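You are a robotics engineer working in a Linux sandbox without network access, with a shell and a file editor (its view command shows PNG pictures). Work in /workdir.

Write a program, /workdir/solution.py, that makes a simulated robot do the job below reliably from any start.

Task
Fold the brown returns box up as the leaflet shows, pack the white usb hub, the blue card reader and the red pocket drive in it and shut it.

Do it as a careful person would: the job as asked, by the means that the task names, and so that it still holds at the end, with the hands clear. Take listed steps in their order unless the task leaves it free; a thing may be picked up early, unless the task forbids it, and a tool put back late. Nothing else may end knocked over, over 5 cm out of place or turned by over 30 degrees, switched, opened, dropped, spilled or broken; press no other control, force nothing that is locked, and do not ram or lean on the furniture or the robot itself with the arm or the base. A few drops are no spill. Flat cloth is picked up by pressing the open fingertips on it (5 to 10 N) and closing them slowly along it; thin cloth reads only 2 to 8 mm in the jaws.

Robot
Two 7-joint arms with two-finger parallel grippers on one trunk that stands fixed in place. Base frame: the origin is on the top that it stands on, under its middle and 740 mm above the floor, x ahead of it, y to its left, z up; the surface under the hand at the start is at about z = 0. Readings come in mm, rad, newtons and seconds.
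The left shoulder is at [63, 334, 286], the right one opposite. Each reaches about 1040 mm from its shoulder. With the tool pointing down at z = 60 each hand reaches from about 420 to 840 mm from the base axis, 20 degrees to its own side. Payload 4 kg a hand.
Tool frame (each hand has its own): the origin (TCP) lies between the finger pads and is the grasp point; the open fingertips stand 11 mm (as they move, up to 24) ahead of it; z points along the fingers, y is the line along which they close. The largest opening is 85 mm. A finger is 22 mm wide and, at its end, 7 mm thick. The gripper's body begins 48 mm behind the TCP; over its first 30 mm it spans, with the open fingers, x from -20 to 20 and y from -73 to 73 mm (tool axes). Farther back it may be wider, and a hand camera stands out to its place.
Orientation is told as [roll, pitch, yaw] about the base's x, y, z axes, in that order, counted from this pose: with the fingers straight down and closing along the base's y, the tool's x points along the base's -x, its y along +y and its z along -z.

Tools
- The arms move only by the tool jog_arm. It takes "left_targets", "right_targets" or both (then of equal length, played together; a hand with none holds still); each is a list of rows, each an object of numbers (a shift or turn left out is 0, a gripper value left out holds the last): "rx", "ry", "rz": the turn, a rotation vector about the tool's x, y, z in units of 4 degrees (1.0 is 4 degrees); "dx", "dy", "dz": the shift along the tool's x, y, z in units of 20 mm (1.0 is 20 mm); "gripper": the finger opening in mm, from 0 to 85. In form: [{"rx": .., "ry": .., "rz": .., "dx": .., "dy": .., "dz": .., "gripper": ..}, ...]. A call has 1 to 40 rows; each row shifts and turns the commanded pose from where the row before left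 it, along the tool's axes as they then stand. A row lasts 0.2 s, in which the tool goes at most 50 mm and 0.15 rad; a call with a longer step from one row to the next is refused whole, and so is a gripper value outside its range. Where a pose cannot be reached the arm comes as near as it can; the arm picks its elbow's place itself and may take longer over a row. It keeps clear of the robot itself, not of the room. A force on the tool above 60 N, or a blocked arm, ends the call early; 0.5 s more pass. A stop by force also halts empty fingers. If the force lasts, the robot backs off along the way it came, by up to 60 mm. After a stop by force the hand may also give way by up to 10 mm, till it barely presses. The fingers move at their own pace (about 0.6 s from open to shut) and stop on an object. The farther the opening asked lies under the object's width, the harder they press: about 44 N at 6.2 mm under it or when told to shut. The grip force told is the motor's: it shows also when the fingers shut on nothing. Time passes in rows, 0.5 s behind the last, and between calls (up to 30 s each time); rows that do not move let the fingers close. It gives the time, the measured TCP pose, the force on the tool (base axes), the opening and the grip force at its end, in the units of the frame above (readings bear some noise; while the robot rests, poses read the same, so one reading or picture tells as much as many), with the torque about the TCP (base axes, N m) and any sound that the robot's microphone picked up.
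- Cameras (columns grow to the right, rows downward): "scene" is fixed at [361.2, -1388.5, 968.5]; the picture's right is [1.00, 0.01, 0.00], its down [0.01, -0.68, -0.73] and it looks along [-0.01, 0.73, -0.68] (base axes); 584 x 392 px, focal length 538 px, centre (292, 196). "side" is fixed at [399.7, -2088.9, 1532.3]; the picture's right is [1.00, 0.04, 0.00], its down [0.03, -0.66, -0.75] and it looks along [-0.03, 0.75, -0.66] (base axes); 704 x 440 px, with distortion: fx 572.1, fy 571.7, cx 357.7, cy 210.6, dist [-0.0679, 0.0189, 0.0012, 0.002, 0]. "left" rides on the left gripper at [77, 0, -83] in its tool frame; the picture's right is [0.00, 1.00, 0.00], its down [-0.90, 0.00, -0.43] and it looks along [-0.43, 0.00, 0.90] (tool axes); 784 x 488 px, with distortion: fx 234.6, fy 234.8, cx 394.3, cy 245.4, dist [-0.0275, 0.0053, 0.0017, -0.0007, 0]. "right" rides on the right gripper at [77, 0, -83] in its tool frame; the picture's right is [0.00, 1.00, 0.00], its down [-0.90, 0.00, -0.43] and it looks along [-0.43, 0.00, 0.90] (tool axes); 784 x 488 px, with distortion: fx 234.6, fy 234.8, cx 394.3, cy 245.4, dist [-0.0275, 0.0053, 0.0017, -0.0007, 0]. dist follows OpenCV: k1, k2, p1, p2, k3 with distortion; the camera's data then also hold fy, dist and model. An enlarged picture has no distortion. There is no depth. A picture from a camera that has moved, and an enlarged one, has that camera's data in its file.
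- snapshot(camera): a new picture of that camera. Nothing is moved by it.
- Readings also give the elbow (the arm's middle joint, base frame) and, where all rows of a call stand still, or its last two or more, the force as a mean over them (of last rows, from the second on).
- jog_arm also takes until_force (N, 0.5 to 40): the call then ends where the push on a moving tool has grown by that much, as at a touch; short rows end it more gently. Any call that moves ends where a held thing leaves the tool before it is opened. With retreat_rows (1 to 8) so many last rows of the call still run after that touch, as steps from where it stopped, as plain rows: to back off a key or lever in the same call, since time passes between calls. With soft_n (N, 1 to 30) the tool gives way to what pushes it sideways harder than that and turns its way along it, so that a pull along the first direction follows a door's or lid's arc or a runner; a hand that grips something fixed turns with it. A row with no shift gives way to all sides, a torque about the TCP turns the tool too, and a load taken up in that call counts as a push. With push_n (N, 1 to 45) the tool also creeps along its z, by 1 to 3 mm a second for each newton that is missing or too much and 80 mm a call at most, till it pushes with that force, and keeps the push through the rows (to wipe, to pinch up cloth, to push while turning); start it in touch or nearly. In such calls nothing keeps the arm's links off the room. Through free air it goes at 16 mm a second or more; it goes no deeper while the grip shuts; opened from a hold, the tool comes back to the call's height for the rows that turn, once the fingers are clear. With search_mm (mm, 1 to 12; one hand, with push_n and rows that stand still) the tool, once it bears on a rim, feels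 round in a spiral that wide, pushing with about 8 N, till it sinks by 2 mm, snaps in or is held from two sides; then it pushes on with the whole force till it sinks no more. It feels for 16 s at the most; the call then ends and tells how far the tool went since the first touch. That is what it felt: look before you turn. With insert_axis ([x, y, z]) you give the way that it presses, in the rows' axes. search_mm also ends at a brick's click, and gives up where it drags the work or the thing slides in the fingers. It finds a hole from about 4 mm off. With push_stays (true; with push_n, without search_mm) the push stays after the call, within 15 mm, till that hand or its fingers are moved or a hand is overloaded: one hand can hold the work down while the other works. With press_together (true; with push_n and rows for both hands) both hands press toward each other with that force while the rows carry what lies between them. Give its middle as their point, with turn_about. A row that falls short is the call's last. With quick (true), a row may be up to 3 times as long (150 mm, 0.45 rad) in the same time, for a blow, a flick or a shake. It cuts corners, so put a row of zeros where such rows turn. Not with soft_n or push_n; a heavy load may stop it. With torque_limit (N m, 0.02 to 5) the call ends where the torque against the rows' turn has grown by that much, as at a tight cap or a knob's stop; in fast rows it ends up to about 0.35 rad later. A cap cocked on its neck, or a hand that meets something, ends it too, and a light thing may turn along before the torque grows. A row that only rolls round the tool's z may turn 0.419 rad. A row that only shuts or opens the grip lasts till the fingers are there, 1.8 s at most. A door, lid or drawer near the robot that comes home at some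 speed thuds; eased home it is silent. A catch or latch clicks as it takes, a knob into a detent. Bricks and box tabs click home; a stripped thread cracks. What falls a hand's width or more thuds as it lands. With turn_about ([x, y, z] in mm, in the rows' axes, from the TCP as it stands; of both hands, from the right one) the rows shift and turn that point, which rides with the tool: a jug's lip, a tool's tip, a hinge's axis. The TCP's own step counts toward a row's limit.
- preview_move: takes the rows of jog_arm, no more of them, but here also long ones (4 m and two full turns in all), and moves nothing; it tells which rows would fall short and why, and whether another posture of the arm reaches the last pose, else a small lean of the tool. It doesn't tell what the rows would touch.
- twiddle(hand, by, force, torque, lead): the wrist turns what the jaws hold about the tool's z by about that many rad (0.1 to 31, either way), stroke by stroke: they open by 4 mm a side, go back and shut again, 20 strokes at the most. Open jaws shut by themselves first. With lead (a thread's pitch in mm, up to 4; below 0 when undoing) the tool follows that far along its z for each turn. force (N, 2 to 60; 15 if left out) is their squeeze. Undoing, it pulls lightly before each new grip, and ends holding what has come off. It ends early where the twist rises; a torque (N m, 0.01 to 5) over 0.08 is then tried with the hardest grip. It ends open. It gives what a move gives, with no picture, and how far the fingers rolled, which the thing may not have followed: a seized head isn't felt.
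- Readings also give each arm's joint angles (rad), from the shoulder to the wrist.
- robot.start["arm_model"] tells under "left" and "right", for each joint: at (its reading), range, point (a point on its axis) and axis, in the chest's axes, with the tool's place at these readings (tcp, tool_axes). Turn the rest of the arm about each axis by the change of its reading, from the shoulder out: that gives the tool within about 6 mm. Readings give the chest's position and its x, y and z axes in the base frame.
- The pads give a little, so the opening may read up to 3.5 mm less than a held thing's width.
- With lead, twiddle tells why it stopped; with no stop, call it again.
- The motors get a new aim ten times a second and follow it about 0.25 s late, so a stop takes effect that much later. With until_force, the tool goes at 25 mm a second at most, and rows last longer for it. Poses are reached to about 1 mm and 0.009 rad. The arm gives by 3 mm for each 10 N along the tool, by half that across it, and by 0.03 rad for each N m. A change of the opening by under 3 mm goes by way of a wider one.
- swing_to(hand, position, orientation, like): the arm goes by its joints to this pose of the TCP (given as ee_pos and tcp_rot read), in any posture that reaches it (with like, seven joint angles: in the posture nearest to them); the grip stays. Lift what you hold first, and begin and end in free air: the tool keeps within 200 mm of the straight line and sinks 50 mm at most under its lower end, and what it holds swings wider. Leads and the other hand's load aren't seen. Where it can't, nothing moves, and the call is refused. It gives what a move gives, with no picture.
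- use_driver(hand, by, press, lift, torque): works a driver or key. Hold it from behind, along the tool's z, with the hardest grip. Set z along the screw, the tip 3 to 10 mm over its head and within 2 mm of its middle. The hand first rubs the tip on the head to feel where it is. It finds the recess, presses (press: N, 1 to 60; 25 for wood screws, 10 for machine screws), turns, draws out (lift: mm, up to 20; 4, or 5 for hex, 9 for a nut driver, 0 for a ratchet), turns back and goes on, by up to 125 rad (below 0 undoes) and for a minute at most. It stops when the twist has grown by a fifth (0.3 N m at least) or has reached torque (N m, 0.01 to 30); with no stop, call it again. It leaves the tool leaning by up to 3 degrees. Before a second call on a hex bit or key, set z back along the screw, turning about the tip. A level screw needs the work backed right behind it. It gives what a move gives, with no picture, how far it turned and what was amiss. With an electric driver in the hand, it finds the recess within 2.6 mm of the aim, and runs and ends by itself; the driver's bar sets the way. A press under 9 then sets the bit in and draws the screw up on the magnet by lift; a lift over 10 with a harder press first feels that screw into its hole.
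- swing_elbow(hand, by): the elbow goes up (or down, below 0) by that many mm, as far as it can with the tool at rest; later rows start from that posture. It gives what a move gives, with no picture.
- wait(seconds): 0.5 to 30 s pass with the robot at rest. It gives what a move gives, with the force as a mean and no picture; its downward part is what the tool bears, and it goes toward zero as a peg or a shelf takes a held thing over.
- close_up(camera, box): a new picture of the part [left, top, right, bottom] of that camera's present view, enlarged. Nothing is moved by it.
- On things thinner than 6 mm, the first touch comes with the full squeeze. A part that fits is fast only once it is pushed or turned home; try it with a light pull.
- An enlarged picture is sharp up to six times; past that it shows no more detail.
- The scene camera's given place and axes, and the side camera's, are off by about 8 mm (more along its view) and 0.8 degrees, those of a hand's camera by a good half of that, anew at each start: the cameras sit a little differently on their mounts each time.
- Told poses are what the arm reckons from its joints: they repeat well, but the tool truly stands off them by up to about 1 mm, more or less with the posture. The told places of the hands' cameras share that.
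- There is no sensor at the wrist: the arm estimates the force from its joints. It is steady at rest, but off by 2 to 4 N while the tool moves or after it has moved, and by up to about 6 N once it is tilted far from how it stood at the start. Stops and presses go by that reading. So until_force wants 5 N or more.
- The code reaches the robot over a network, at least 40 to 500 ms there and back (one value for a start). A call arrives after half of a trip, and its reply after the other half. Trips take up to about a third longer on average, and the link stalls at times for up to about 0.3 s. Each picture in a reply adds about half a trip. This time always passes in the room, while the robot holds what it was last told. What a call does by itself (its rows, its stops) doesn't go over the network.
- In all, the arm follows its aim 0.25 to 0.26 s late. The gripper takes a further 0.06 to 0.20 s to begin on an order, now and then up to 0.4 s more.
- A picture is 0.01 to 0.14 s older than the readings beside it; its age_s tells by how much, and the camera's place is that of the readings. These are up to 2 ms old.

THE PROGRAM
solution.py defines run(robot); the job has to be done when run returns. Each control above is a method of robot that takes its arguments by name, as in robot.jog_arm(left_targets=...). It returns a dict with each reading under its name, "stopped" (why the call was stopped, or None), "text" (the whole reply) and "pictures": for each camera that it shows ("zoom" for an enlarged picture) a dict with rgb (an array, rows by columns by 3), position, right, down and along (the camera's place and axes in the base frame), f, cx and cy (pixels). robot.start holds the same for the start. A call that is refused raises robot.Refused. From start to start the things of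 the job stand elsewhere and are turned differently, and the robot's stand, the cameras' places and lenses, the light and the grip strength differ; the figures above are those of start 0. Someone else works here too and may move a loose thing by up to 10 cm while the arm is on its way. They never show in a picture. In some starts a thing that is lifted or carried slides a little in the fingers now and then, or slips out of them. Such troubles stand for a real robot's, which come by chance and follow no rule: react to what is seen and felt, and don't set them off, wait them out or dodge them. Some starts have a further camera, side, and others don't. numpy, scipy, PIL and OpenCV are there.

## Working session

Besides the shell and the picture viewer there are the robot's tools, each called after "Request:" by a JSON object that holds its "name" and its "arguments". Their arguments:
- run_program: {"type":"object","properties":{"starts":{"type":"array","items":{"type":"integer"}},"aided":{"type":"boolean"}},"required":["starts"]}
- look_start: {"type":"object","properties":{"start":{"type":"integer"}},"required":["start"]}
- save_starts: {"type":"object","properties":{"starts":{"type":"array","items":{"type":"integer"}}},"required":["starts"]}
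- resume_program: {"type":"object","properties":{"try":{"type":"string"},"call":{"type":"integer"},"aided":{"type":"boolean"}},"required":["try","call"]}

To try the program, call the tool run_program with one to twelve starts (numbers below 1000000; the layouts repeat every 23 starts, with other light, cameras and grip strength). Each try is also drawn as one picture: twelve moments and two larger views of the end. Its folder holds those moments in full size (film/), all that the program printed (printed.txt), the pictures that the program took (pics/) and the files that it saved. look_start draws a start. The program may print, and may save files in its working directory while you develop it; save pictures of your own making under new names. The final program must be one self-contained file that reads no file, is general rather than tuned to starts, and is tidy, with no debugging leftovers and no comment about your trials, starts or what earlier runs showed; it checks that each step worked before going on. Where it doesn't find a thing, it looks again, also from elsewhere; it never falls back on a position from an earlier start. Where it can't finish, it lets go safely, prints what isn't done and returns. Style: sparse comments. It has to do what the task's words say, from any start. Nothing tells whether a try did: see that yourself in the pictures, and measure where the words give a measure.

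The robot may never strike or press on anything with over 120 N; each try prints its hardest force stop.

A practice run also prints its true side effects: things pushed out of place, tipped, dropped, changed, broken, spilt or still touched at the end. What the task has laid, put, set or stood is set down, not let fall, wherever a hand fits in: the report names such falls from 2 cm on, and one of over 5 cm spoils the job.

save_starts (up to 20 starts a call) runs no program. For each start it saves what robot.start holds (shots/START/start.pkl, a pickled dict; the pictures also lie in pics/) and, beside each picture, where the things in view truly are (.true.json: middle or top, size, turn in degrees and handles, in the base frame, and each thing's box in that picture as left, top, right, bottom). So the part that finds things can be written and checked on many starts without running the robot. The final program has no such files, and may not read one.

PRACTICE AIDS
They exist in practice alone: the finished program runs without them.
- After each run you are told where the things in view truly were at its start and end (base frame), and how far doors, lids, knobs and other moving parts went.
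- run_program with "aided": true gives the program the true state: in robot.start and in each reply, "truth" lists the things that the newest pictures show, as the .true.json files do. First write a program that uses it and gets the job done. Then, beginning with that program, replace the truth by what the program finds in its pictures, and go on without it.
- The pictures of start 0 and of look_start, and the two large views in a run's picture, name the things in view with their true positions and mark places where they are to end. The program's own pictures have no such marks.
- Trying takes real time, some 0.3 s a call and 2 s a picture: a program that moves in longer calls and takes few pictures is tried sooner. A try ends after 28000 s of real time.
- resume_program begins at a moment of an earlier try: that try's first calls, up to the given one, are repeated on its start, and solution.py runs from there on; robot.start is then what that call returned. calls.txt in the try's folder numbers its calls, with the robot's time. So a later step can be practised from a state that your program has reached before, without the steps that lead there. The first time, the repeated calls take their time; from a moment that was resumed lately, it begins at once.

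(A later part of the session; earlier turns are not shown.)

```bash
cd /workdir && cat src/f_plan.py src/h_job.py
```

```text
MIDDLE = np.array([0., 60., 0.])


def placed(frames, points):
    return points @ frames[..., :3, :3].swapaxes(-1, -2) + frames[..., None, :3, 3]


class Planner(Cell):
    """Finds where the box has to lie for the hands to get at it, and how it gets there."""

    def team(self, fold, box, enough=99):
        """Best choice for a fold: margin, working hand, variant, its joint angles, the hold and its joint angles."""
        top, best = -99, (-99,)
        for hand in HANDS:
            Q, margin = self.rate(hand, box @ fold.ways, fold.opening)
            some = np.argsort(np.resize(fold.costs, len(Q)) - margin)[:8]
            some = some[margin[some] > 0]
            variant = some % len(fold.ways)
            bound = np.minimum(margin[some, None], fold.pairs[variant])
            price = fold.costs[variant, None] + fold.hold_costs
            order = np.argsort(-(bound - price).max(0, initial=-99), kind='stable')
            for batch in np.array_split(order, 1 + len(order) // 40):
                if best[0] > enough or (bound - price)[:, batch].max(initial=-99) <= top:
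                    break
                H, room = self.rate(other(hand), box @ fold.holds[batch], fold.hold_opening)
                holds = np.resize(batch, len(H))
                least = np.minimum(bound[:, holds], room)
                hope = (least - price[:, holds]).max(0)
                for j in np.argsort(-hope)[:30]:
                    if hope[j] <= top or room[j] <= 0 or best[0] > enough:
                        break
                    gaps = [self.mutual(hand, Q[some][:, ends], fold.opening, H[j, k], fold.hold_opening).min(1)
                            for ends, k in ((slice(None), -1), ([0, -1], 0), ([-2], -2))]
                    gap = np.minimum(least[:, j], np.min(gaps, 0) - 8)
                    merit = gap - price[:, holds[j]] - np.maximum(0, 12 - gap)
                    k = np.argmax(merit)
                    if merit[k] > top and gap[k] > 0:
                        top, best = merit[k], (gap[k], hand, variant[k], Q[some[k]], fold.holds[holds[j]], H[j])
        return best

    def table_gap(self, P):
        frame, half = self.table
        return (half - np.abs(apply(inv(frame), P)[..., :2])).min(-1)

    def stand_gap(self, P):
        gaps = [segment_distance(P, a, b) - size for a, b, size in MAST]
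        return np.min(gaps + [np.linalg.norm(P[..., :2] - arm.base[:2], axis=-1) - 60 for arm in self.arms.values()], 0)

    def box_gap(self, boxes, points, overhang=0, slips_under=False):
        """Least gap between the box in these places and what is around it; flat card slips under the robot."""
        P = placed(boxes, points)
        stand = np.maximum(self.stand_gap(P), np.where(slips_under & (points[:, 2] < 2), 21, -99))
        return np.min([leaflet_distance(P, self.leaflet), stand, self.wall[1] - P[..., :2] @ self.wall[0],
                       self.table_gap(P) + overhang], (0, -1))

    def distance(self, a, b):
        return np.linalg.norm(apply(a, MIDDLE) - apply(b, MIDDLE)) + 150 * apart(a, b)[1]

    def spread(self, start, folds):
        """Places all over the table, the last being the start; the cost of the way to each, and its forerunner."""
        frame, half = self.table
        axes = [np.arange(130 - h, h - 129, 20.) for h in half] + [np.arange(0, 360, 7.5)]
        grid = np.stack(np.meshgrid(*axes, indexing='ij'), -1)
        x, y, yaw = grid.reshape(-1, 3).T
        places = np.tile(np.eye(4), (len(x), 1, 1))
        places[:, :3, :3], places[:, 0, 3], places[:, 1, 3] = Rot.from_euler('z', yaw[:, None], True).as_matrix(), x, y
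        places = np.concatenate([frame @ places @ shift(*-MIDDLE), [start]])
        points = outline_points(folds)
        gap = np.concatenate([self.box_gap(part, points, 90, True) for part in np.array_split(places, 100)])
        toll = 1 + (np.maximum(0, 32 - gap) / 10) ** 3
        index, edges = np.arange(len(x)).reshape(grid.shape[:3]), []
        for step in list(product((-1, 0, 1), repeat=3))[14:]:
            inside = tuple(slice(max(0, -d), n - max(0, d)) for d, n in zip(step[:2], index.shape))
            a, b = index[inside].ravel(), np.roll(index, np.negative(step), (0, 1, 2))[inside].ravel()
            edges.append((a, b, 20 * np.linalg.norm(step) * np.maximum(toll[a], toll[b])))
        near = np.linalg.norm(placed(places[:-1], np.array([(0, -150, 0), (0, 280, 0)])) -
                              apply(start, [(0, -150, 0), (0, 280, 0)]), axis=-1).max(1)
        first = np.argsort(near)[:20]
        edges.append((first * 0 + len(x), first, 1 + near[first] * toll[first]))
        a, b, weight = map(np.concatenate, zip(*edges))
        return places, *dijkstra(coo_matrix((weight, (a, b)), (len(places),) * 2).tocsr(), False, len(x), True)

    def box_path(self, start, goal, folds):
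        """A clear way for the box, in steps of 30 mm or less."""
        places, _, before = self.spread(start, folds)
        i = np.argmin(np.linalg.norm((places - goal)[:, :2] * (200, 200, 0, 1), axis=(1, 2)))
        path, points = [goal], outline_points(folds)
        while i >= 0:
            path.insert(0, places[i])
            i = before[i]
        gap = self.box_gap(np.array(path), points, 90, True)
        way, i = [start], 0
        while i < len(path) - 1:
            for j in range(len(path) - 1, i, -1):
                steps = 1 + int(self.distance(path[i], path[j]) / 30)
                part = np.array(between(path[i] @ shift(*MIDDLE), path[j] @ shift(*MIDDLE), steps)) @ shift(*-MIDDLE)
                along = np.interp(np.linspace(i, j, steps + 1)[1:], range(len(gap)), gap)
                if (self.box_gap(part, points, 90, True) > np.minimum(along - 4, 28)).all():
                    break
            way, i = way + list(part), j
        return np.array(way)

    def place_for(self, steps, start):
        """A place near the start that suits many of the next steps, and their number."""
        places, costs, _ = self.spread(start, steps[0].folds)
        some = np.nonzero(costs < 6000)[0]
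        some = np.random.default_rng(0).permutation(some[self.box_gap(places[some], outline_points(steps[0].folds)) > 12])
        outlines, best = [outline_points(fold.folds) for fold in steps], (-np.inf,)

        def rating(i):
            least, result = 35, (-np.inf,)
            for count, (fold, points) in enumerate(zip(steps, outlines), 1):
                least = min(least, self.team(fold, places[i], 22)[0] if self.box_gap(places[i], points) > 12 else 0)
                if least < 4:
                    break
                result = max(result, (250 * count + np.interp(least, (4, 12, 22), (-900, 0, 300)) - costs[i] / 2, i, count))
            return result

        for begin in range(0, len(some), 500):
            best = max(best, *map(rating, some[begin:begin + 500]))
            if best[0] > -np.inf:
                break
        if best[0] == -np.inf:
            raise Failed('no place where the hands can fold the %s' % (steps[0].name,))
        tried = set(some[:begin + 500])
        while True:
            near = np.linalg.norm((places[some] - places[best[1]])[:, :2] * (150, 150, 0, 1), axis=(1, 2))
            fresh = set(some[np.argsort(near)[:20]]) - tried
            if not fresh:
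                return places[best[1]], best[2]
            best, tried = max(best, *map(rating, fresh)), tried | fresh

    def plan(self, steps):
        """The box's place for each step."""
        places = [self.box]
        while len(places) <= len(steps):
            place, count = self.place_for(steps[len(places) - 1:], places[-1])
            places += [place] * count
        return places[1:]


class Job(Eyes):
    def pin(self, hand, T, force):
        """Holds the card down with shut fingers, which would creep aside if the arm's give were not allowed for."""
        self.touch(hand, T)
        z = T[:3, 2]
        soft = .3 + .8 * (1 - z[2] ** 2)
        force = min(force, 17 / soft)
        self.move(hand, [shift(*.8 * force * (.8 * z[2] * z * (1, 1, 0) - soft * EZ)) @ self.aim[hand]], pace=(3, .1))
        while self.press(hand, force):
            force -= 5
            if force < 12:
                raise Failed('the %s hand cannot hold the card down' % hand)

    def clasp(self, hand, width):
        held = self.grip(hand, 0)
        self.trace('clasp', hand)
        if not max(width - 6, .8) < held < width + 5:
            raise Failed('the %s hand holds %.0f mm in place of %.0f' % (hand, held, width))

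    def scoop(self, hand, frame, scoop, first, last, preload=6):
        """Pushes a panel round from the first angle to the last; tells its crease's frame as it was felt."""
        frame = raised(frame, self.touch(hand, frame @ scoop.at_edge(-scoop.outside)))
        if first > scoop.lifted + 3:
            first, lag = max(first - 10, scoop.lifted), 3
            self.move(hand, [frame @ shift(15) @ scoop.push(first), frame @ scoop.push(first, lag)], pace=(8, .1))
        else:
            first, inset, lag = scoop.lifted, 0, 0
            self.move(hand, [raised(frame @ scoop.at_edge(-scoop.outside), .3), raised(frame @ scoop.at_edge(0), -.5)],
                      pace=(3, .1))
            while lag < preload:
                inset += preload + 1.5 - lag
                if inset > preload + 16:
                    raise Failed('the %s hand feels no edge' % hand)
                self.move(hand, [raised(frame @ scoop.at_edge(inset), -2)], pace=(2.5, .1))
                lag = frame[:3, 0] @ (self.pose(hand)[:3, 3] - self.aim[hand][:3, 3])
            self.trace('edge', hand, inset, lag)
            frame = frame @ shift(lag - inset)
            self.move(hand, [frame @ T for T in scoop.lift(lag)], pace=(2, .03))
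        self.move(hand, [frame @ scoop.push(a, lag) for a in np.linspace(first, last, 2 + int((last - first) / 5))[1:]],
                  pace=(6, .05))
        return frame

    def make(self, fold):
        for _ in range(4):
            margin, *choice = self.team(fold, self.box)
            if margin <= 0:
                raise Failed('the hands cannot get at the box where it lies')
            hand, i, Q, hold, H = choice
            self.trace('team', None, margin, hand, i, hold[-1][:3, 3], hold[-1][:3, 2] * 10)
            self.travel_both({hand: (self.box @ fold.ways[i, 0], Q[0]), other(hand): (self.box @ hold[0], H[0])})
            if self.glance():
                break
        self.grip(hand, fold.opening)
        self.grip(other(hand), fold.hold_opening)
        fold.take_hold(self, other(hand), self.box @ hold)
        self.glance()
        fold.perform(self, hand, fold.variants[i])
        fold.let_go(self, other(hand))

    def retreat(self):
        for hand in sorted(HANDS, key=lambda h: self.asked[h] == 0 and self.opening(h) < 1):
            self.aim[hand] = self.pose(hand)
            if self.aim[hand][2, 3] < 130:
                if self.asked[hand] == 0 and self.opening(hand) > 1:
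                    self.attempt(hand, [self.aim[hand]], min(85, self.opening(hand) + 18))
                self.attempt(hand, [raised(self.aim[hand], 130 - self.aim[hand][2, 3])], pace=(12, .1))

    def handles(self):
        """Ways to take hold of the box, the opening for them, and the thickness between the fingers."""
        if self.folds['inner'] > 80:
            return wall_grips((0, 45, -45), (0, 25, -25))[0], 35, 9.5
        walls = [s for s in (1, -1) if self.folds['side', s] > 80]
        if walls:
            poses = [panel_frame(('side', s), self.folds) @ turn(EZ, lean, (s * 150, y, 0)) @
                     tool((s * 158, y, BOARD / 2), -s * EX, spin * EY)
                     for s in walls for y in (0, 35, -35) for lean in (0, 20, -20) for spin in (1, -1)]
            return [[T @ shift(z=-75), T] for T in poses], 35, BOARD
        poses = [touching((0, y, BOARD), leaning(0, 0, spin), -EZ, 85) for y in (40, -30, -120, 110, 200)
                 for spin in range(0, 360, 45)]
        return [[raised(T, 110), T] for T in poses], 85, 0

    def slide(self, path):
        """Slides the box along as much of the path as one hand can go."""
        handles, opening, thickness = self.handles()
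        for count in sorted({len(path) * k // 6 for k in range(1, 7)} - {0, 1}, reverse=True):
            ways = np.array([[path[0] @ over, *(path[:count] @ at), path[count - 1] @ over] for over, at in handles])
            best = self.choose(ways, opening, costs=[np.linalg.norm(at[:2, 3] - MIDDLE[:2]) / 30 for _, at in handles])
            if best:
                break
        else:
            raise Failed('no hand can slide the box')
        _, hand, i, Q = best
        self.trace('slide', None, hand, count, len(path), best[0])
        self.begin(hand, ways[i, 0], Q, opening, placed(path[:count], outline_points(self.folds)).reshape(-1, 3) + 60 * EZ)
        if not self.glance():
            return
        if thickness:
            self.move(hand, ways[i, 1:2])
            self.clasp(hand, thickness)
            self.move(hand, ways[i, 2:-1], pace=(20, .1), holding=True)
            self.grip(hand, opening)
        else:
            self.touch(hand, ways[i, 1])
            self.press(hand, 12, stays=False)
            self.move(hand, ways[i, 2:-1], pace=(10, .05), push_n=12)
        self.box = path[count - 1]
        self.move(hand, ways[i, -1:])
        self.overlook()

    def carrying(self, name, start, goal, box, folds):
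        """The best way for a hand to take an item from the start to the goal, as choose tells it, and the way."""
        width = ITEMS[name][1]
        outline = apply(box, outline_points(folds))
        tall = outline[outline[:, 2] > 10][:, :2]
        t, ways, costs = np.linspace(0, 1, 13), [], []
        for turned, bulge in product((0, 180), (0, 130, -130, 260, -260)):
            end = goal @ turn(EZ, turned)
            aside = np.cross(unit(end[:3, 3] - start[:3, 3] + 1e-3), EZ) * bulge
            path = [shift(*aside * np.sin(np.pi * k)) @ T for k, T in zip(t, [start] + between(start, end, 12))]
            near = [np.linalg.norm(tall - T[:2, 3], axis=1).min(initial=999) < 150 for T in path]
            if self.table_gap(np.array(path)[1:-1, :3, 3]).min() < 45:
                continue
            for lean, spin in product((0, 20, -20), (0, 180)):
                grip = touching((0, 0, 2.5), turn(EY, lean) @ leaning(0, 0, spin), -EZ, width)
                grip[0, 3] = (grip[2, 3] - 9) * np.tan(np.radians(lean))
                way = [raised(start @ grip, 110), start @ grip] + [raised(T @ grip, 75 if n else 30) for T, n in zip(path, near)]
                ways.append(way + [end @ grip, raised(end @ grip, 110)])
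                costs.append(abs(bulge) / 25 + abs(lean) / 2 + apart(start, end)[1])
        if ways:
            ways, costs = np.array(ways), np.array(costs)
            clear = panel_gap(*placed_spheres(ways[:, 2:-2], width), PANELS, box, folds, fingers=True).min(1) > 3
            best = clear.any() and self.choose(ways[clear], width + 25, costs=costs[clear])
            if best:
                return *best, ways[clear][best[2]]

    def transfer(self, name, goal):
        """Takes an item to the goal; tells whether it got there."""
        width = ITEMS[name][1]
        _, hand, _, Q, way = self.carrying(name, self.items[name], goal, self.box, self.folds)
        self.trace('transfer', None, name, hand, self.items[name][:2, 3], goal[:2, 3])
        self.begin(hand, way[0], Q, min(85, width + 25))
        before, box = self.items[name], self.box
        if not self.spot(name, hand):
            return False
        mended = self.items[name] @ turn(EZ, 180 * round(yaw_of(inv(self.items[name]) @ before) / 180)) @ inv(before)
        self.move(hand, [mended @ way[0], mended @ raised(way[1], 25)])
        if self.attempt(hand, [mended @ way[1]], pace=(5, .1), until_force=8):
            raise Failed('the %s hand met something beside the %s' % (hand, name))
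        self.clasp(hand, width)
        held = self.aim[hand]
        if not self.attempt(hand, [mended @ way[2], *way[3:-2], raised(way[-2], 12)], pace=(22, .12), holding=True):
            self.attempt(hand, [raised(way[-2], -3)], pace=(3, .1), holding=True, until_force=5)
        self.trace('down', hand)
        if self.opening(hand) > width - 6:
            self.items[name] = flat(0, 0, 0) @ self.aim[hand] @ inv(held) @ self.items[name]
        self.grip(hand, width + 10)
        self.move(hand, [raised(self.aim[hand], 110 + way[-2][2, 3] - self.aim[hand][2, 3])], pace=(20, .1))
        self.spot(name, hand)
        return np.linalg.norm(self.items[name][:2, 3] - goal[:2, 3]) < 8

    def crowding(self, P, plan):
        """How far the points are from being in the way of the box's coming places."""
        return np.min([np.linalg.norm(P[:, None, :2] - points[:, :2], axis=-1).min(1) - room for points, room in plan], 0)

    def set_aside(self, name, plan, box, folds):
        """Takes an item to a spot where it is in nobody's way, if possible one from which it can be packed."""
        frame, half = self.table
        P = apply(frame, [(x, y, 0) for x in np.arange(65 - half[0], half[0] - 64, 25)
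                          for y in np.arange(65 - half[1], half[1] - 64, 25)])
        others = [np.linalg.norm(P - T[:3, 3], axis=1) - 115 for n, T in self.items.items() if n != name]
        room = np.min([self.crowding(P, plan) - 45, leaflet_distance(P, self.leaflet) - 80, self.stand_gap(P) - 70,
                       self.wall[1] - P[:, :2] @ self.wall[0] - 90, *others], 0)
        reach = np.min([np.abs(np.linalg.norm(P - arm.base, axis=1) - 480) for arm in self.arms.values()], 0)
        merit = np.minimum(room, 15) * 12 - np.linalg.norm(P - self.items[name][:3, 3], axis=1) - 3 * np.maximum(reach - 150, 0)
        slot, tried, fallback = box @ shift(*ITEMS[name][3], BOARD), [], None
        for p in P[np.argsort(-merit)][np.sort(-merit) < 1500]:
            if len(tried) < 40 and all(np.linalg.norm(p - q) > 45 for q in tried):
                tried.append(p)
                goal = flat(*p[:2], yaw_of(frame))
                if self.carrying(name, self.items[name], goal, self.box, self.folds):
                    if self.carrying(name, goal, slot, box, folds):
                        return self.transfer(name, goal)
                    fallback = goal if fallback is None else fallback
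        if fallback is None:
            raise Failed('no spot for the %s' % name)
        return self.transfer(name, fallback)

    def coming(self, steps, places, path):
        """Points that the box will cover from now on, in groups, each with the room that it needs."""
        plan = [(placed(path, outline_points(self.folds)).reshape(-1, 3), 25)]
        for fold, place, after in zip(steps, places, places[1:] + places[-1:]):
            plan.append((apply(place, outline_points(fold.folds)), 70))
            if after is not place:
                folds = {**fold.folds, **fold.result}
                plan.append((placed(self.box_path(place, after, folds), outline_points(folds)).reshape(-1, 3), 25))
        return plan

    def bring(self, steps, places):
        """Clears the items out of the way and slides the box to its place for the first of the steps."""
        wanted = min(self.team(steps[0], places[0])[0] - 4, 15)
        for _ in range(20):
            off = self.distance(self.box, places[0])
            there = off < 12 or off < 45 and self.team(steps[0], self.box)[0] > wanted
            path = self.box[None] if there else self.box_path(self.box, places[0], self.folds)
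            now = self.coming(steps[:1], [self.box if there else places[0]], path)
            corners = {name: apply(T, np.multiply(ITEMS[name][:3], [(.5, .5, 0), (-.5, .5, 0), (-.5, -.5, 0), (.5, -.5, 0)]))
                       for name, T in self.items.items() if not self.packed(name)}
            name = min(corners, key=lambda n: self.crowding(corners[n], now).min(), default=None)
            if name and self.crowding(corners[name], now).min() < -15:
                self.set_aside(name, self.coming(steps, places, path), places[-1], steps[-1].folds)
            elif there:
                return
            else:
                self.slide(path)
        raise Failed('the box does not get to its place')

    def packed(self, name):
        length, width, *_ = ITEMS[name]
        corners = apply(inv(self.box) @ self.items[name], [(x * length, y * width, 0) for x in (-.5, .5) for y in (-.5, .5)])
        return self.folds['back'] > 20 and bool((np.abs(corners[:, :2] - (0, 4)) < (86, 68)).all())

    def pack(self):
        for _ in range(12):
            name = next((name for name in ITEMS if not self.packed(name)), None)
            if name is None:
                return
            slot = self.box @ shift(*ITEMS[name][3], BOARD)
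            if self.carrying(name, self.items[name], slot, self.box, self.folds):
                self.transfer(name, slot)
            else:
                self.set_aside(name, [(apply(self.box, outline_points(self.folds)), 50)], self.box, self.folds)
        raise Failed('not all items are in the box')

    def work(self, steps, places):
        for k, fold in enumerate(steps):
            for _ in range(4):
                begun = False
                try:
                    self.bring(steps[k:], places[k:])
                    if fold is steps[-1]:
                        self.pack()
                    begun = True
                    self.make(fold)
                except Failed as trouble:
                    print('Trouble:', trouble)
                    self.retreat()
                self.overlook(fold.result if begun else None)
                if fold.done(self.folds):
                    break
            else:
                raise Failed('the %s is not folded' % (fold.name,))
```

```bash
cd /workdir && cat src/g1_view.py src/g2_eyes.py
```

```text
MOUNT_SPREAD = np.array([3, 3, 7, .35, .35, .35])


def sort_colours(a, b, light):
    """From the logarithms of red/green, blue/green and green, each counted from the table's own."""
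    table = (abs(a) < .13) & (abs(b + .08) < .21) & (light > -1.8)
    card = (abs(a - .47) < .16) & (b < .45 - 1.2 * a) & (light > -2.2)
    return {'table': table, 'card': card, 'off': ~table, 'ground': table | card,
            'white': (abs(a - .26) < .09) & (abs(b - .16) < .11) & (light > -.5),
            'red': (a > .52) & (b > -.15) & (light > -2) | (a > .34) & (b > 0) & (light > .1),
            'blue': (a < .13) & (b > .3) & (light > -1.5) | (a < .22) & (b > .26) & (light > 0)}


def hidden(eye, P, C, r):
    """Which of the points lie behind the balls."""
    rays, to = unit(P - eye), C - eye
    along = rays @ to.T
    behind = (along > 0) & (along < np.linalg.norm(P - eye, axis=-1)[..., None]) & (np.sum(to * to, 1) - along ** 2 < r ** 2)
    return behind[..., np.linalg.norm(to, axis=1) > r + 15].any(-1)


class View:
    """An undistorted picture, sorted into colours where the robot does not hide the table.
    Views of one camera share its tints and the error of its mount."""

    def __init__(self, picture, tints, mount, balls):
        self.f = np.array([picture['f'], picture.get('fy', picture['f'])])
        self.centre = np.array([picture['cx'], picture['cy']]) - .5
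        self.told = rigid(np.transpose([picture[k] for k in ('right', 'down', 'along')]), picture['position'])
        self.mount, rgb = mount, picture['rgb']
        self.size = np.array(rgb.shape[1::-1])
        if picture.get('dist') is not None:
            lens = np.vstack([np.column_stack([np.diag(self.f), self.centre]), EZ])
            rgb = cv2.undistort(rgb, lens, np.array(picture['dist']))
        r, g, b = np.moveaxis(np.log(cv2.GaussianBlur(rgb.astype('f4'), (0, 0), .7) + 2), -1, 0)
        shade = np.stack([r - g, b - g, g])
        lit = (b < g + .05) & (b > r - .15) & (g > 3.9)
        greenest = np.percentile(np.where(lit, r - g, 0), 2)
        if greenest < -.14:
            tints.append(np.median(shade[:, lit & (r - g < greenest + .1)], 1))
        tint = np.median(tints or [(-.24, -.18, 4.6)], 0)
        rays = (np.stack(np.meshgrid(*(np.arange(2, n, 4) for n in self.size)), -1) - self.centre) / self.f
        far = apply(self.told, np.dstack([rays, np.ones(rays.shape[:2])]) * 5000)
        free = cv2.resize(hidden(self.told[:3, 3], far, *balls).astype('u1'), g.shape[::-1]) == 0
        self.colours = {name: mask & free for name, mask in sort_colours(*shade - tint[:, None, None]).items()}

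    def project(self, P, mount=None):
        """Pixels, and pixels per mm; the latter is 0 for what is not in front of the camera."""
        mount = self.mount if mount is None else mount
        local = apply(inv(self.told @ rigid(cv2.Rodrigues(np.radians(mount[3:]))[0], mount[:3])), P)
        depth = np.maximum(local[..., 2], 10)
        return local[..., :2] / depth[..., None] * self.f + self.centre, np.where(depth > 10, self.f[0] / depth, 0)

    def read(self, image, pixels):
        u, v = np.moveaxis(np.clip(pixels + 1.5, 0, self.size + 1).astype(int), -1, 0)
        return np.pad(image, 1)[v, u]

    def at(self, image, P):
        pixels, scale = self.project(P)
        return self.read(image, pixels) * (scale > 0)

    def covered(self, slabs):
        mask = np.zeros(self.size[::-1], 'u1')
        for part in slabs:
            pixels, scale = self.project(part)
            if scale.any():
                cv2.fillConvexPoly(mask, cv2.convexHull((pixels[scale > 0] * 8).astype('i4')), 1, shift=3)
        return mask > 0

    def silhouette(self, slabs):
        """Stretches of the slabs' edges that bound the whole: number, face, pixel, outward normal, pixels per mm."""
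        mask = self.covered(slabs)
        (A, a), (B, b) = (self.project(np.concatenate([np.roll(part, k, 0) for part in slabs])) for k in (0, 1))
        number = np.tile(np.nonzero((a * b).all(1))[0], 2)
        normal = unit((A - B)[number].sum(1)[:, ::-1] * (1, -1) + 1e-9) * np.repeat((1, -1), len(number) // 2)[:, None]
        middle, scale = self.project(stretches(slabs))
        face = np.argmax(np.sum(middle[number] * normal[:, None], -1), 1)
        pixel = middle[number, face]
        keep = (np.abs(pixel - self.size / 2) < self.size / 2 - 5).all(1)
        for out in (2, 4):
            keep &= ~self.read(mask, pixel + out * normal)
        return number[keep], face[keep], pixel[keep], normal[keep], scale[number, face][keep]

    def edges(self, pixel, normal, reach, inside, outside):
        """How many pixels outward from each point the one colour gives way to the other; nan where it does not."""
        t = np.arange(-60, 60.1, .5)
        lines = (pixel[:, None] + t[:, None] * normal[:, None]).astype('f4')
        sign = self.colours[inside].astype('f4') - self.colours[outside]
        s = cv2.remap(cv2.GaussianBlur(sign, (0, 0), .9), lines, None, cv2.INTER_LINEAR)
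        crossing = (s > 0) & (np.roll(s, -1, 1) <= 0) & (np.roll(s, 5, 1) > .4) & (np.roll(s, -6, 1) < -.4)
        far = np.where(crossing, np.abs(t), 999)
        rows, k = np.arange(len(s)), np.argmin(far[:, :-1], 1)
        offset = t[k] + .5 * s[rows, k] / np.maximum(s[rows, k] - s[rows, k + 1], 1e-6)
        return np.where(far[rows, k] < np.minimum(reach + 1, 55), offset, np.nan)


def slab(outline, thickness, spacing):
    """Nodes (n, 2, 3) round the lower and the upper face of a convex slab."""
    nodes = np.concatenate([np.linspace(a, b, 1 + int(np.hypot(*np.subtract(a, b)) / spacing), endpoint=False)
                            for a, b in zip(outline, outline[1:] + outline[:1])])
    return np.stack([np.column_stack([nodes, np.full(len(nodes), z)]) for z in (0, thickness)], 1)


def stretches(slabs):
    return np.concatenate([(part + np.roll(part, 1, 0)) / 2 for part in slabs])


def numbers(T, *more):
    return np.array([T[0, 3], T[1, 3], yaw_of(T), *more])


def spots(frame, half, step):
    return apply(frame, [(x, y, 0) for x in np.arange(-half[0], half[0], step) for y in np.arange(-half[1], half[1], step)])


class Shape:
    """A thing's slabs as a function of its numbers, of which the first are x, y and yaw."""

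    def __init__(self, parts, inside, outside, grain, enough=0, full_turn=360):
        self.parts, self.inside, self.outside = parts, inside, outside
        self.grain, self.enough, self.yaws = grain, enough, range(0, full_turn, 10)

    def slabs(self, x):
        return [apply(flat(*x[:3]), part) for part in self.parts(x[3:])]

    def fit(self, views, x, spread, reaches=(24, 12, 6, 4, 3), mounts=()):
        """Moves the numbers, and these cameras' mounts, till the silhouette lies on the edges in the views."""
        n, prior = len(x), np.concatenate([x, *(0 * m for m in mounts)])
        x, spread = np.concatenate([x, *mounts]), np.concatenate([spread, *[MOUNT_SPREAD] * len(mounts)])
        for reach in reaches:
            slabs, rows = self.slabs(x[:n]), [np.zeros((0, len(x) + 1))]
            nudged = np.array([stretches(self.slabs(x[:n] + .1 * d)) for d in np.eye(n)])
            for view in views:
                number, face, pixel, normal, scale = view.silhouette(slabs)
                if not len(number):
                    continue
                change = np.zeros((len(x), len(number), 2))
                change[:n] = view.project(nudged[:, number, face])[0] - pixel
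                for k in (n + 6 * i for i, mount in enumerate(mounts) if mount is view.mount):
                    points = stretches(slabs)[number, face]
                    change[k:k + 6] = [view.project(points, view.mount + .1 * d)[0] - pixel for d in np.eye(6)]
                offset = view.edges(pixel, normal, reach * scale, self.inside, self.outside)
                row = np.column_stack([np.sum(change * normal, -1).T * 10, offset]) / np.hypot(.5, .7 * scale)[:, None]
                rows.append(row[np.isfinite(offset)])
            J, r, step = np.concatenate(rows)[:, :-1], np.concatenate(rows)[:, -1], 0 * x
            for _ in range(5):
                weighted = J.T * .3 / (1 + ((r - J @ step) / (reach / 2.5)) ** 2)
                step = np.linalg.solve(weighted @ J + np.diag(spread ** -2.), weighted @ r + (prior - x) / spread ** 2)
            x = x + step
            for i, mount in enumerate(mounts):
                mount[:] = x[n + 6 * i:n + 6 * i + 6]
        return x[:n]

    def verdict(self, views, x, slack=2):
        """How many stretches of the silhouette the views bear out, and how many they contradict."""
        slabs, good, bad = self.slabs(x), 0, 0
        for view in views:
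            _, _, pixel, normal, scale = view.silhouette(slabs)
            step = normal * (1.5 + slack * scale[:, None])
            own, rest, mask = view.colours[self.inside], view.colours[self.outside], view.covered(slabs)
            good += np.sum(view.read(own, pixel - step) & view.read(rest, pixel + step))
            bad += np.sum(view.read(rest & mask, pixel - step) | view.read(own & ~mask, pixel + step))
        return good, bad

    def contradicted(self, views, x, slack=5):
        good, bad = self.verdict(views, x, slack)
        return bad > self.enough / 4 + good / 5

    def best(self, views, guesses, spread, slack=2):
        """The fit that the views bear out best, the first guess being favoured; None if they bear out none."""
        fits = [self.fit(views, x, spread, np.maximum(slack, (self.grain * 1.2, self.grain * .7, 6, 4, 3))) for x in guesses]
        if not fits:
            return None
        good, bad = np.transpose([self.verdict(views, x, slack) for x in fits])
        merit = np.where((good >= self.enough) & (bad < good * (.18 + (slack / 25) ** 2)), (good - 3 * bad) / (good + bad + 30), -9)
        merit[0] += .03
        return fits[np.argmax(merit)] if merit.max() > -8 else None

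    def search(self, views, more, frame, half, count=5):
        """The few places in this rectangle where the thing's colour is seen inside it and the ground's around it."""
        parts = [part[:, 1] for part in self.parts(more)]
        inner = np.concatenate([.7 * part + .3 * part.mean(0) for part in parts])
        outer = np.concatenate([part + unit(part - part.mean(0)) * self.grain for part in parts]) * (1, 1, 0)
        for part in parts:
            hull = cv2.convexHull(part[:, :2].astype('f4'))
            outer = outer[[cv2.pointPolygonTest(hull, (u, v), True) < -self.grain / 3 for u, v, _ in outer.tolist()]]
        inner, outer = (points[::1 + len(points) // 50] for points in (inner, outer))
        images = [[view.colours[colour].astype('f4') for colour in (self.inside, self.outside)] for view in views]
        places = spots(frame, half, self.grain * .8)
        places = places[sum((view.at(own - rest, places + 5 * EZ) for view, (own, rest) in zip(views, images)), places[:, 2]) >= 0]
        merit, yaws, found = np.zeros((len(places), len(self.yaws))), np.array(self.yaws), []
        for view, (own, rest) in zip(views, images):
            for (k, yaw), (points, image) in product(enumerate(yaws), ((inner, 2 * own - 2 * rest), (outer, rest - own / 2))):
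                merit[:, k] += view.at(image, apply(flat(0, 0, yaw), points) + places[:, None]).mean(1)
        for _ in range(min(count, len(places))):
            i, k = np.unravel_index(np.argmax(merit), merit.shape)
            found.append(np.array([*places[i, :2], yaws[k], *more]))
            merit[np.ix_(np.linalg.norm(places - places[i], axis=1) < 2 * self.grain, np.cos(np.radians(yaws - yaws[k])) > .9)] = -99
        return found


def item_shape(name):
    length, width, height, _ = ITEMS[name]
    block = slab(symmetric([(length / 2, -width / 2), (length / 2, width / 2)]), height, 6) + EZ * BOARD / 2
    return Shape(lambda _: [block], name.split()[0], 'ground', 10, 18, 180)


CREASES = [name for name in PANELS if name != 'base']
CARD = [(name, slab(panel[3], BOARD, 9)) for name, panel in PANELS.items()] + \
       [('inner', slab(mirrored([(37.5, -190), (70.5, -190), (70.5, -196), (37.5, -196)], s), BOARD, 9)) for s in (-1, 1)]
SHEET = slab(symmetric([(210, 0), (210, 305)]), 2, 15)
STAND = [apply(shift(0, -96.5) @ turn(EX, 60.2), SHEET), apply(shift(0, -96.5), SHEET * (1, .633, 1))]
BOX = Shape(lambda angles: [apply(panel_frame(name, dict(zip(CREASES, angles))), part) for name, part in CARD],
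            'card', 'table', 20, 60)
LEAFLET = Shape(lambda _: STAND, 'white', 'table', 30, 25)
TABLE = Shape(lambda half: [slab(symmetric([(1, -1), (1, 1)]), 0, .04) * (*half, 1)], 'table', 'off', 30)
SHAPES = {name: item_shape(name) for name in ITEMS}


CAMERA = np.array([77., 0., -83.])


class Sight(Planner):
    """Makes out the things in the pictures."""

    def __init__(self, robot):
        super().__init__(robot)
        self.tints = {camera: [] for camera in robot.start['pictures']}
        self.mounts = {camera: np.zeros(6) for camera in robot.start['pictures']}
        self.expected = {}

    def body(self):
        parts = [self.arms[hand].spheres(self.joints(hand), self.opening(hand)) for hand in HANDS]
        parts += [(np.linspace(a, b, 16), np.full(16, size)) for a, b, size in MAST]
        return tuple(map(np.concatenate, zip(*parts)))

    def shoot(self, camera):
        picture = self.note(self.robot.snapshot(camera=camera))['pictures'][camera]
        return View(picture, self.tints[camera], self.mounts[camera], self.body())

    def find_table(self, views, slack):
        P = spots(np.eye(4), (1500, 1500), 10)
        votes = sum(view.at(view.colours['table'] * 2 - view.colours['off'], P) for view in views)
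        mask = cv2.morphologyEx((votes > 0).reshape(300, 300).astype('u1'), cv2.MORPH_OPEN, np.ones((4, 4), 'u1'))
        count, labels = cv2.connectedComponents(cv2.dilate(mask, np.ones((35, 35), 'u1')))
        if count < 2:
            return False
        top = (labels * mask).ravel() == 1 + np.argmax(np.bincount(labels[mask > 0])[1:])
        centre, size, yaw = cv2.minAreaRect(P[top, :2].astype('f4'))
        x = TABLE.fit(views, np.array([*centre, yaw, *np.divide(size, 2)]), np.array([20, 20, 3, 20, 20]),
                      np.maximum(slack, (50, 30, 16, 8)))
        self.table = flat(*x[:3]), x[3:]
        return True

    def find_leaflet(self, views, slack):
        """The wall runs along the table's edge behind it."""
        x = LEAFLET.best(views, LEAFLET.search(views, (), *self.table), np.array([30, 30, 10]), slack)
        if x is not None:
            self.leaflet, (frame, half) = flat(*x), self.table
            sides = [(s * frame[:2, k], s * frame[:2, k] @ frame[:2, 3] + half[k] + 10) for k in (0, 1) for s in (1, -1)]
            self.wall = max(sides, key=lambda side: side[0] @ self.leaflet[:2, 1])
        return x is not None

    def box_numbers(self):
        return numbers(self.box, *(self.folds[name] for name in CREASES))

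    def find_box(self, views, before=None, slack=2):
        """Each crease lies somewhere between its angle before and its expected one."""
        now, was = (np.array([folds[name] for name in CREASES]) for folds in (self.folds, before or self.folds))
        shares = (1, .75, .5, .25, 0, 1.15) if (now != was).any() else (1,)
        spread = np.concatenate([(20, 20, 8), np.where(now != was, 8, np.where(np.abs(now) > 3, 2, .3))])
        x = None
        if self.box is not None:
            x = BOX.best(views, [numbers(self.box, *(was + t * (now - was))) for t in shares], spread, slack)
        if x is None:
            places = BOX.search(views, now, *self.table, count=4)
            x = BOX.best(views, [np.append(p[:3], was + t * (now - was)) for p in places for t in shares[::2]], spread, slack)
        if x is not None:
            self.box, self.folds = flat(*x[:3]), {'base': 0, **dict(zip(CREASES, x[3:]))}
        return x is not None

    def find_item(self, name, views):
        """An item that is seen not to be in its place, and nowhere else, is forgotten."""
        shape, spread, x = SHAPES[name], np.array([20, 20, 15]), None
        if name in self.items:
            x = shape.best(views, [numbers(self.items[name])], spread)
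            if x is None and not shape.contradicted(views, numbers(self.items[name])):
                return
        if x is None:
            self.items.pop(name, None)
            x = shape.best(views, shape.search(views, (), *self.table), spread)
        if x is not None:
            on_card = panel_gap(np.array([[*x[:2], 0]]), np.ones(1), PANELS, self.box, self.folds, fingers=True) < -10
            self.items[name] = raised(flat(*x), BOARD * on_card)

    def packed(self, name):
        if name not in self.items or self.folds['back'] < 20:
            return False
        return bool((np.abs(apply(inv(self.box) @ self.items[name], footprint(name))[:, :2] - (0, 4)) < (88, 72)).all())


class Eyes(Sight):
    """Takes the hands' cameras to where they see what is wanted."""

    def rise(self, hand):
        here, arm = self.pose(hand), self.arms[hand]
        inward = unit(arm.base - here[:3, 3] * (1, 1, 0))
        for height, back in product((180, 130, 80), (0, 60, 120, 180)):
            way = [raised(here, 70), shift(*inward * back + EZ * height) @ here]
            Q, room = arm.follow(np.array([way]), start=self.joints(hand))
            if room[0] > .15 and self.free_space(hand, Q[0]).min() > SAFE:
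                return self.move(hand, way)

    def hover(self, points, height, earlier, hands=HANDS, offsets=None):
        """A view of the points from above, unlike those from the earlier poses; None if no hand gets one."""
        centre = (points.min(0) + points.max(0)) / 2 * (1, 1, 0)
        if offsets is None:
            offsets = [0 * EX] + [apply(turn(EZ, bearing), EX * radius) for radius in (80, 170, 300) for bearing in range(0, 360, 45)]
        columns = [np.linspace(arm.base, arm.base + 300 * EZ, 8) for arm in self.arms.values()]
        columns = np.concatenate(columns + [np.linspace(a, b, 12) for a, b, _ in MAST[::2]])
        poses, costs = [], []
        for offset, azimuth in product(offsets, range(0, 360, 30)):
            eye = centre + offset + height * EZ
            aim = turn(np.cross(EZ, offset + 1e-6), np.degrees(np.arctan2(np.linalg.norm(offset), height)))
            poses.append(shift(*eye) @ aim @ leaning(8, azimuth) @ shift(*-CAMERA))
            x, y, z = apply(inv(poses[-1] @ shift(*CAMERA) @ turn(EY, -25.6)), points).T
            seen = (np.abs(y) < 1.5 * z) & (x < .95 * z) & (x > -.15 * z) & ~hidden(eye, points, columns, np.full(len(columns), 45))
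            costs.append(np.linalg.norm(offset) / 6 + 100 * (1 - seen.mean()) +
                         sum(80 * np.exp(-np.dot(apart(poses[-1], T), (1 / 400, 1 / 1.2))) for T in earlier))
        best = self.choose(np.array(poses)[:, None], 85, PANELS, costs, hands)
        if best is None:
            return None
        _, hand, i, Q = best
        earlier.append(poses[i])
        cone = np.concatenate([points + t * (apply(poses[i], CAMERA) - points) for t in (.1, .35, .6)])
        cone = cone[np.linalg.norm((cone - self.arms[other(hand)].base)[:, :2], axis=1) > 200]
        try:
            with suppress(Failed):
                self.make_way(other(hand), Q, points=cone)
            self.travel(hand, poses[i], Q[0])
            self.grip(hand, 85)
        except Failed as trouble:
            print('Trouble:', trouble)
            return None
        return self.shoot(hand)

    def box_views(self, hands=HANDS, scales=(1, 1, 1.2, 1.2, 1, 1.3), offsets=None):
        points, earlier = outline_points(self.folds), []
        height = 230 + .32 * np.ptp(points[:, 1]) + .6 * max(0, points[:, 2].max() - 60)
        views = (self.hover(apply(self.box, points), height * scale, earlier, hands, offsets) for scale in scales)
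        return filter(None, views)

    def calibrate(self, scales):
        """Learns how the hands' cameras sit on their mounts, from views of the flat blank that have to agree."""
        spread, mounts = np.array([20, 20, 8] + [.01] * len(CREASES)), [self.mounts[hand] for hand in HANDS]
        for _ in range(3):
            views = [view for hand in HANDS for view in self.box_views([hand], scales)]
            x = BOX.best(views, BOX.search(views, np.zeros(len(CREASES)), *self.table), spread, 12)
            if x is not None:
                x = BOX.fit(views, x, spread, (20, 12, 8, 6, 4, 3, 3), mounts)
                self.box = flat(*x[:3])
                if not any(BOX.contradicted([view], x) for view in views):
                    return views
        raise Failed('the views of the blank do not agree')

    def survey(self):
        for hand in HANDS:
            self.rise(hand)
        views = [self.shoot(camera) for camera in self.mounts]
        for spin in (40, -80, 0):
            if self.find_table(views, 25) and self.find_leaflet(views, 25) and self.find_box(views, slack=25):
                break
            if not spin:
                raise Failed('the table, the leaflet or the blank is not to be seen')
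            for hand in HANDS:
                self.attempt(hand, [self.aim[hand] @ turn(EZ, spin)])
                views.append(self.shoot(hand))
        self.folds = dict(FLAT)
        views = [view for view in views if any(view.mount is self.mounts[hand] for hand in HANDS)] + self.calibrate((1, 1, 1))
        self.find_table(views, 0)
        self.find_leaflet(views, 6)
        for name in ITEMS:
            self.find_item(name, views)
        self.hunt()

    def hunt(self, first=None):
        """Looks all over the table for the items whose place is not known."""
        (frame, half), earlier = self.table, []
        along = np.eye(3)[np.argmax(half)] * half.max()
        centres = [frame @ shift(*k * along) for k in (.6, -.6, 0, .8, -.8)]
        for centre in 2 * [self.box if first is None else first, self.box, *centres]:
            lost = [name for name in ITEMS if name not in self.items]
            if not lost:
                return
            view = self.hover(spots(centre, (200, 200), 80), 380, earlier)
            for name in lost if view else ():
                self.find_item(name, [view])
        if len(self.items) < len(ITEMS):
            raise Failed('the %s is not to be seen' % ' or the '.join(set(ITEMS) - set(self.items)))

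    def overlook(self):
        """Looks at the box, whose expected folds may or may not have been made, and at what lies around it."""
        before, self.folds, self.expected = self.folds, {**self.folds, **self.expected}, {}
        aslant = [self.box[:3, :3] @ apply(turn(EZ, bearing), 280 * EX) for bearing in range(-20, 201, 20)]
        for view in self.box_views(offsets=aslant if self.folds['lid'] > 60 else None):
            if self.find_box([view], before):
                break
        else:
            raise Failed('the box is not to be made out')
        if LEAFLET.contradicted([view], numbers(self.leaflet), 10):
            self.find_leaflet([view], 6)
        for name in ITEMS:
            if not self.packed(name):
                self.find_item(name, [view])
        self.hunt()

    def glance(self, hand):
        """The box's place as this hand sees it from where it is."""
        views = [self.shoot(hand)]
        if BOX.contradicted(views, self.box_numbers()):
            raise Failed('the box is not where it was')
        return flat(*BOX.fit(views, self.box_numbers(), np.array([2, 2, .6] + [.01] * len(CREASES)), (6, 4, 3))[:3])

    def spot(self, name, hand):
        """Looks for an item with the hand that is over it; tells whether it is still where it was."""
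        before = self.items[name]
        self.find_item(name, [self.shoot(hand)])
        if name not in self.items:
            self.hunt(before)
            return False
        turned = (yaw_of(inv(before) @ self.items[name]) + 90) % 180 - 90
        self.items[name] = shift(*self.items[name][:3, 3] - before[:3, 3]) @ before @ turn(EZ, turned)
        return apart(before, self.items[name])[0] < 15 and abs(turned) < 15
```

```bash
cd /workdir && cat dev.py off.py data.py p3.py t.py truth.py mont.py
```

```text
try: np
except NameError: import numpy as np

import pickle, base64, time, traceback
np.set_printoptions(precision=1,suppress=True,linewidth=200)
KEY={'front wall':'front','wall top':'rim','inner wall':'inner','back wall':'back','lid':'lid','lid flap':'flap'}
for _s,_n in((1,'right'),(-1,'left')):
    KEY[_n+' side']=('side',_s);KEY[_n+' lid wing']=('wing',_s);KEY[_n+' front ear']=('ear',_s,-1);KEY[_n+' back ear']=('ear',_s,1)
def short(k): return k if isinstance(k,str) else k[0]+''.join('-+'[a>0] for a in k[1:])
def xyy(T): return '(%.0f %.0f %.1f)'%(T[0,3],T[1,3],yaw_of(T))
def fl(t,z=0): return shift(z=z)@flat(*t['centre'][:2],t['yaw'])
KEEP=('table','wall','leaflet','box','folds','items','asked','clicks','mounts','palette','truth')
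class Dev:
    truth=None; told={}; shots=[]; t0=time.time()
    def say(s,*a): print('#%d t%.0f r%.0f'%(s.robot._n-1,s.state['time'],time.time()-s.t0),*a,flush=True)
    def note(s,rep):
        super().note(rep); s.eat(rep)
        if 'as much as was asked' in (rep.get('stopped') or '') and 'heard' not in rep['text']: return rep
        ex=[l for l in rep.get('text','').split('\n') if 'heard' in l or 'reach' in l]
        if rep.get('stopped') or ex: s.say('  !',(rep.get('stopped') or '')[:90],' '.join(ex)[:200])
        return rep
    def eat(s,rep):
        if s.truth is None: s.truth={}
        t=rep.get('truth')
        if t:
            for a in (t['things'] if isinstance(t,dict) else t): s.truth[a['name'].replace('brown returns box ','')]=a
    def true_box(s): return fl(s.truth['brown returns box'])
    def true_folds(s): return {KEY.get(k,k):v['now'] for k,v in s.truth.items() if 'now' in v}
    def news(s):
        if 'brown returns box' not in s.truth: return ''
        new={k:v for k,v in s.true_folds().items() if abs(v-s.told.get(k,0))>1.5}; s.told={**s.told,**new}
        return 'true '+xyy(s.true_box())+' '+' '.join('%s=%.0f'%(short(k),v) for k,v in new.items())
    def shoot(s,hand):
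        v=super().shoot(hand)
        s.shots.append(dict(n=s.robot._n-1,hand=hand,state={k:x for k,x in s.state.items() if k.startswith(HANDS)},truth=dict(s.truth),
                            box=s.box,folds=dict(s.folds),items=dict(s.items),why=[f.name for f in traceback.extract_stack()[-5:-1]]))
        pickle.dump((s.robot.start['arm_model'],s.shots),open('shots.pkl','wb'))
        return v
    def trace(s,tag,h,*a):
        a=[round(float(x),1) if isinstance(x,float) else x for x in a]
        if h is None: return s.say(tag,*a)
        if PEEK and s.truth.get('brown returns box'): s.note(s.robot.snapshot(camera='scene'))
        I=inv(s.box); T=I@s.pose(h); tp=apply(T,(0,0,tip(s.opening(h))))
        s.say('   ',tag,*a,h[0],'tip',tp,'F',I[:3,:3]@s.force(h),'op',s.opening(h),s.news() if PEEK else '')
    def bring(s,steps,places):
        k=14-len(steps); s.say('== step',k,short(steps[0].name),'place',xyy(places[0]))
        pickle.dump((k,places,{a:getattr(s,a) for a in KEEP if hasattr(s,a)}),open('state_%d.pkl'%(s.robot._n-1),'wb'))
        return super().bring(steps,places)
class Truth:
    def find_all(s,views):
        s.eat(s.robot.start); s.leaflet=fl(s.truth['box leaflet']); s.box=s.true_box(); s.fit_items(views)
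        L=s.box[1,3]>0
        s.wall=(np.array([1,0.]),645) if L else (unit([1,1]),435)
        s.table=(flat(280,200,90) if L else flat(335,-230.5,-45),np.array([640,346.]))
    def calibrate(s,views): s.box=s.true_box()
    def fit_box(s,views,before):
        s.box=s.true_box(); s.folds={**s.folds,**s.true_folds()}; s.fit_items(views); s.say('  look',s.news())
    def fit_items(s,views): s.items.update({k:fl(s.truth[k],max(0,s.truth[k]['foot_top_z'][0])) for k in ITEMS if k in s.truth})
def dev_run(robot,cls):
    x=cls(robot); x.eat(robot.start); steps=leaflet_steps()
    if RESUME:
        k,places,d=pickle.loads(base64.b64decode(RESUME)); x.__dict__.update(d); steps=steps[k:]; x.eat(robot.start)
        if 'exp' in globals(): return exp(x,steps,places)
    else:
        x.survey(); x.say('surveyed'); places=x.plan(steps); x.say('plan',*[xyy(p) for p,q in zip(places,[None]+places) if p is not q])
    try: x.work(steps[:STOP],places[:STOP]) if STOP else x.work(steps,places); x.say('DONE')
    except Failed as e: x.say('FAILED',e)
import glob,pickle,time,sys
exec(''.join(open(f).read() for f in sorted(glob.glob('/workdir/src/*.py'))))
np.set_printoptions(precision=1,suppress=True,linewidth=200)
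from truth import truth
class Fake:
    def __init__(s,n): s.start=pickle.load(open(f'/workdir/shots/{n}/start.pkl','rb'))
LFAM=(1,4,5,8,9,10,14,16,21)
def uv(u,v): return (u+v)/2**.5,(v-u)/2**.5
def fl(t): return flat(*t['centre'][:2],t['yaw'])
def xyy(T): return (round(T[0,3]),round(T[1,3]),round(yaw_of(T)))
def job(n,cls=None):
    x=(cls or Planner)(Fake(n)); t=truth(n); x.leaflet=fl(t['box leaflet']); x.box=fl(t['brown returns box'])
    x.items={k:fl(t[k]) for k in ITEMS if k in t}
    x.wall=(np.array([1,0.]),645) if n in LFAM else (unit([1,1]),435)
    x.table=(flat(280,200,90) if n in LFAM else flat(*uv(400,74),-45),np.array([640,346.]))
    return x
import glob,pickle,json,os,numpy as np
from PIL import Image
def loadpic(f):
    p=json.load(open(f[:-4]+'.json')); p['rgb']=np.array(Image.open(f).convert('RGB')); p['file']=f; return p
def load(run):
    d=sorted(glob.glob('/workdir/runs/%s*'%run))[0]
    m,S=pickle.load(open(d+'/shots.pkl','rb'))
    F=sorted([f for f in glob.glob(d+'/pics/*.png') if f.endswith(('left.png','right.png')) and not os.path.basename(f).startswith('000_')],key=lambda f:int(os.path.basename(f).split('_')[0]))
    assert len(F)==len(S),(len(F),len(S))
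    for s,f in zip(S,F):
        assert s['hand'] in f; s['file']=f
    return m,S
from off import *
from data import *
from dev import KEY,short
def true_box(s): return fl(s['truth']['brown returns box'])
def tfolds(s): return {**FLAT,**{KEY.get(a,a):v['now'] for a,v in s['truth'].items() if 'now' in v}}
def seer(run):
    m,S=load(run); x=Sight(Fake(0)); x.arms={h:Arm(m[h],(0,.2,285.8)) for h in HANDS}
    return x,S
def view_of(x,s):
    x.state.update(s['state']); v=View(loadpic(s['file']),x.tints[s['hand']],x.mounts[s['hand']],x.body()); v.file=s['file']; return v
def err(T,t,sym=360):
    d=numbers(T)-numbers(fl(t)); d[2]=(d[2]+sym/2)%sym-sym/2; return d
def draw(view,shape,x,k=2,im=None):
    if im is None:
        p=loadpic(view.file); K=np.vstack([np.column_stack([np.diag(view.f),view.centre]),EZ])
        im=cv2.undistort(p['rgb'],K,np.array(p['dist'])) if p.get('dist') is not None else p['rgb']
        free=view.colours['table']|view.colours['off']; im=np.where(free[...,None],im,im//2+(0,0,70)).astype('u1')
        im=cv2.resize(im,None,fx=k,fy=k,interpolation=cv2.INTER_CUBIC)
    _,_,px,nm,sc=view.silhouette(shape.slabs(x))
    if len(px):
      off=view.edges(px,nm,4*sc,shape.inside,shape.outside)
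      for q,o in zip(px,off): cv2.circle(im,tuple(((q+.5)*k*4-2).astype(int)),5,(255,0,0) if np.isnan(o) else (255,255,0),-1,cv2.LINE_AA,2)
    return im
def sheet(ims,cols,f='v/a.png'):
    ims=list(ims)+[ims[0]*0]*(-len(ims)%cols); Image.fromarray(np.vstack([np.hstack(ims[i:i+cols]) for i in range(0,len(ims),cols)])).save(f)
from off import *
t=time.time(); steps=leaflet_steps()
for n in map(int,sys.argv[1:]):
    x=job(n); t=time.time()
    try: P=x.plan(steps)
    except Failed as e: print(n,e); continue
    print(n,'%.0fs'%(time.time()-t),end=' '); last=x.box; out=[]
    for k,(f,p) in enumerate(zip(steps,P)):
        if p is not last:
            w=x.box_path(last,p,f.folds); out.append((k,w))
            print(' | %.0f g%.0f'%(sum(map(x.distance,w,w[1:])),x.box_gap(w,outline_points(f.folds),90,True).min()),xyy(p),end=' ')
        last=p; b=x.team(f,p); print('%d%s'%(b[0],b[1][0]),end=' ')
    print(flush=True); pickle.dump((P,out),open(f'/tmp/plan{n}.pkl','wb'))
import json,glob,sys,pickle
def truth(s):
    d={}
    for f in glob.glob(f'shots/{s}/pics/*.true.json'):
        for t in json.load(open(f))['things']: d[t['name']]=t
    return d
if __name__=='__main__':
  for s in range(23):
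    d=truth(s); st=pickle.load(open(f'shots/{s}/start.pkl','rb'))
    print('==',s,list(st['pictures']),st['left_ee_pos'],st['right_ee_pos'],st['chest position'], st['arm_model']['left']['point'][0],st['arm_model']['right']['point'][0])
    for n,t in d.items():
        if 'size' in t: print('   ',n,t.get('centre',t.get('top')),t['size'],t['yaw'])
import sys
from PIL import Image, ImageDraw
def mont(out,files,cols=2,size=None):
    ims=[Image.open(f).convert('RGB') for f in files]
    w,h=size or (max(i.size[0] for i in ims),max(i.size[1] for i in ims))
    rows=(len(ims)+cols-1)//cols
    W=Image.new('RGB',(w*cols,h*rows))
    for k,(i,f) in enumerate(zip(ims,files)):
        s=min(w/i.size[0],h/i.size[1])
        if size: i=i.resize((int(i.size[0]*s),int(i.size[1]*s)),Image.LANCZOS)
        ImageDraw.Draw(i).text((3,3),f.split('/')[-1],fill=(255,255,0))
        W.paste(i,(w*(k%cols),h*(k//cols)))
    W.save(out)
if __name__=='__main__':
    a=sys.argv
    size=None
    if 'x' in a[3] and a[3][0].isdigit() and '.' not in a[3]:
        size=tuple(map(int,a[3].split('x'))); files=a[4:]
    else: files=a[3:]
    mont(a[1],files,int(a[2]),size)
```

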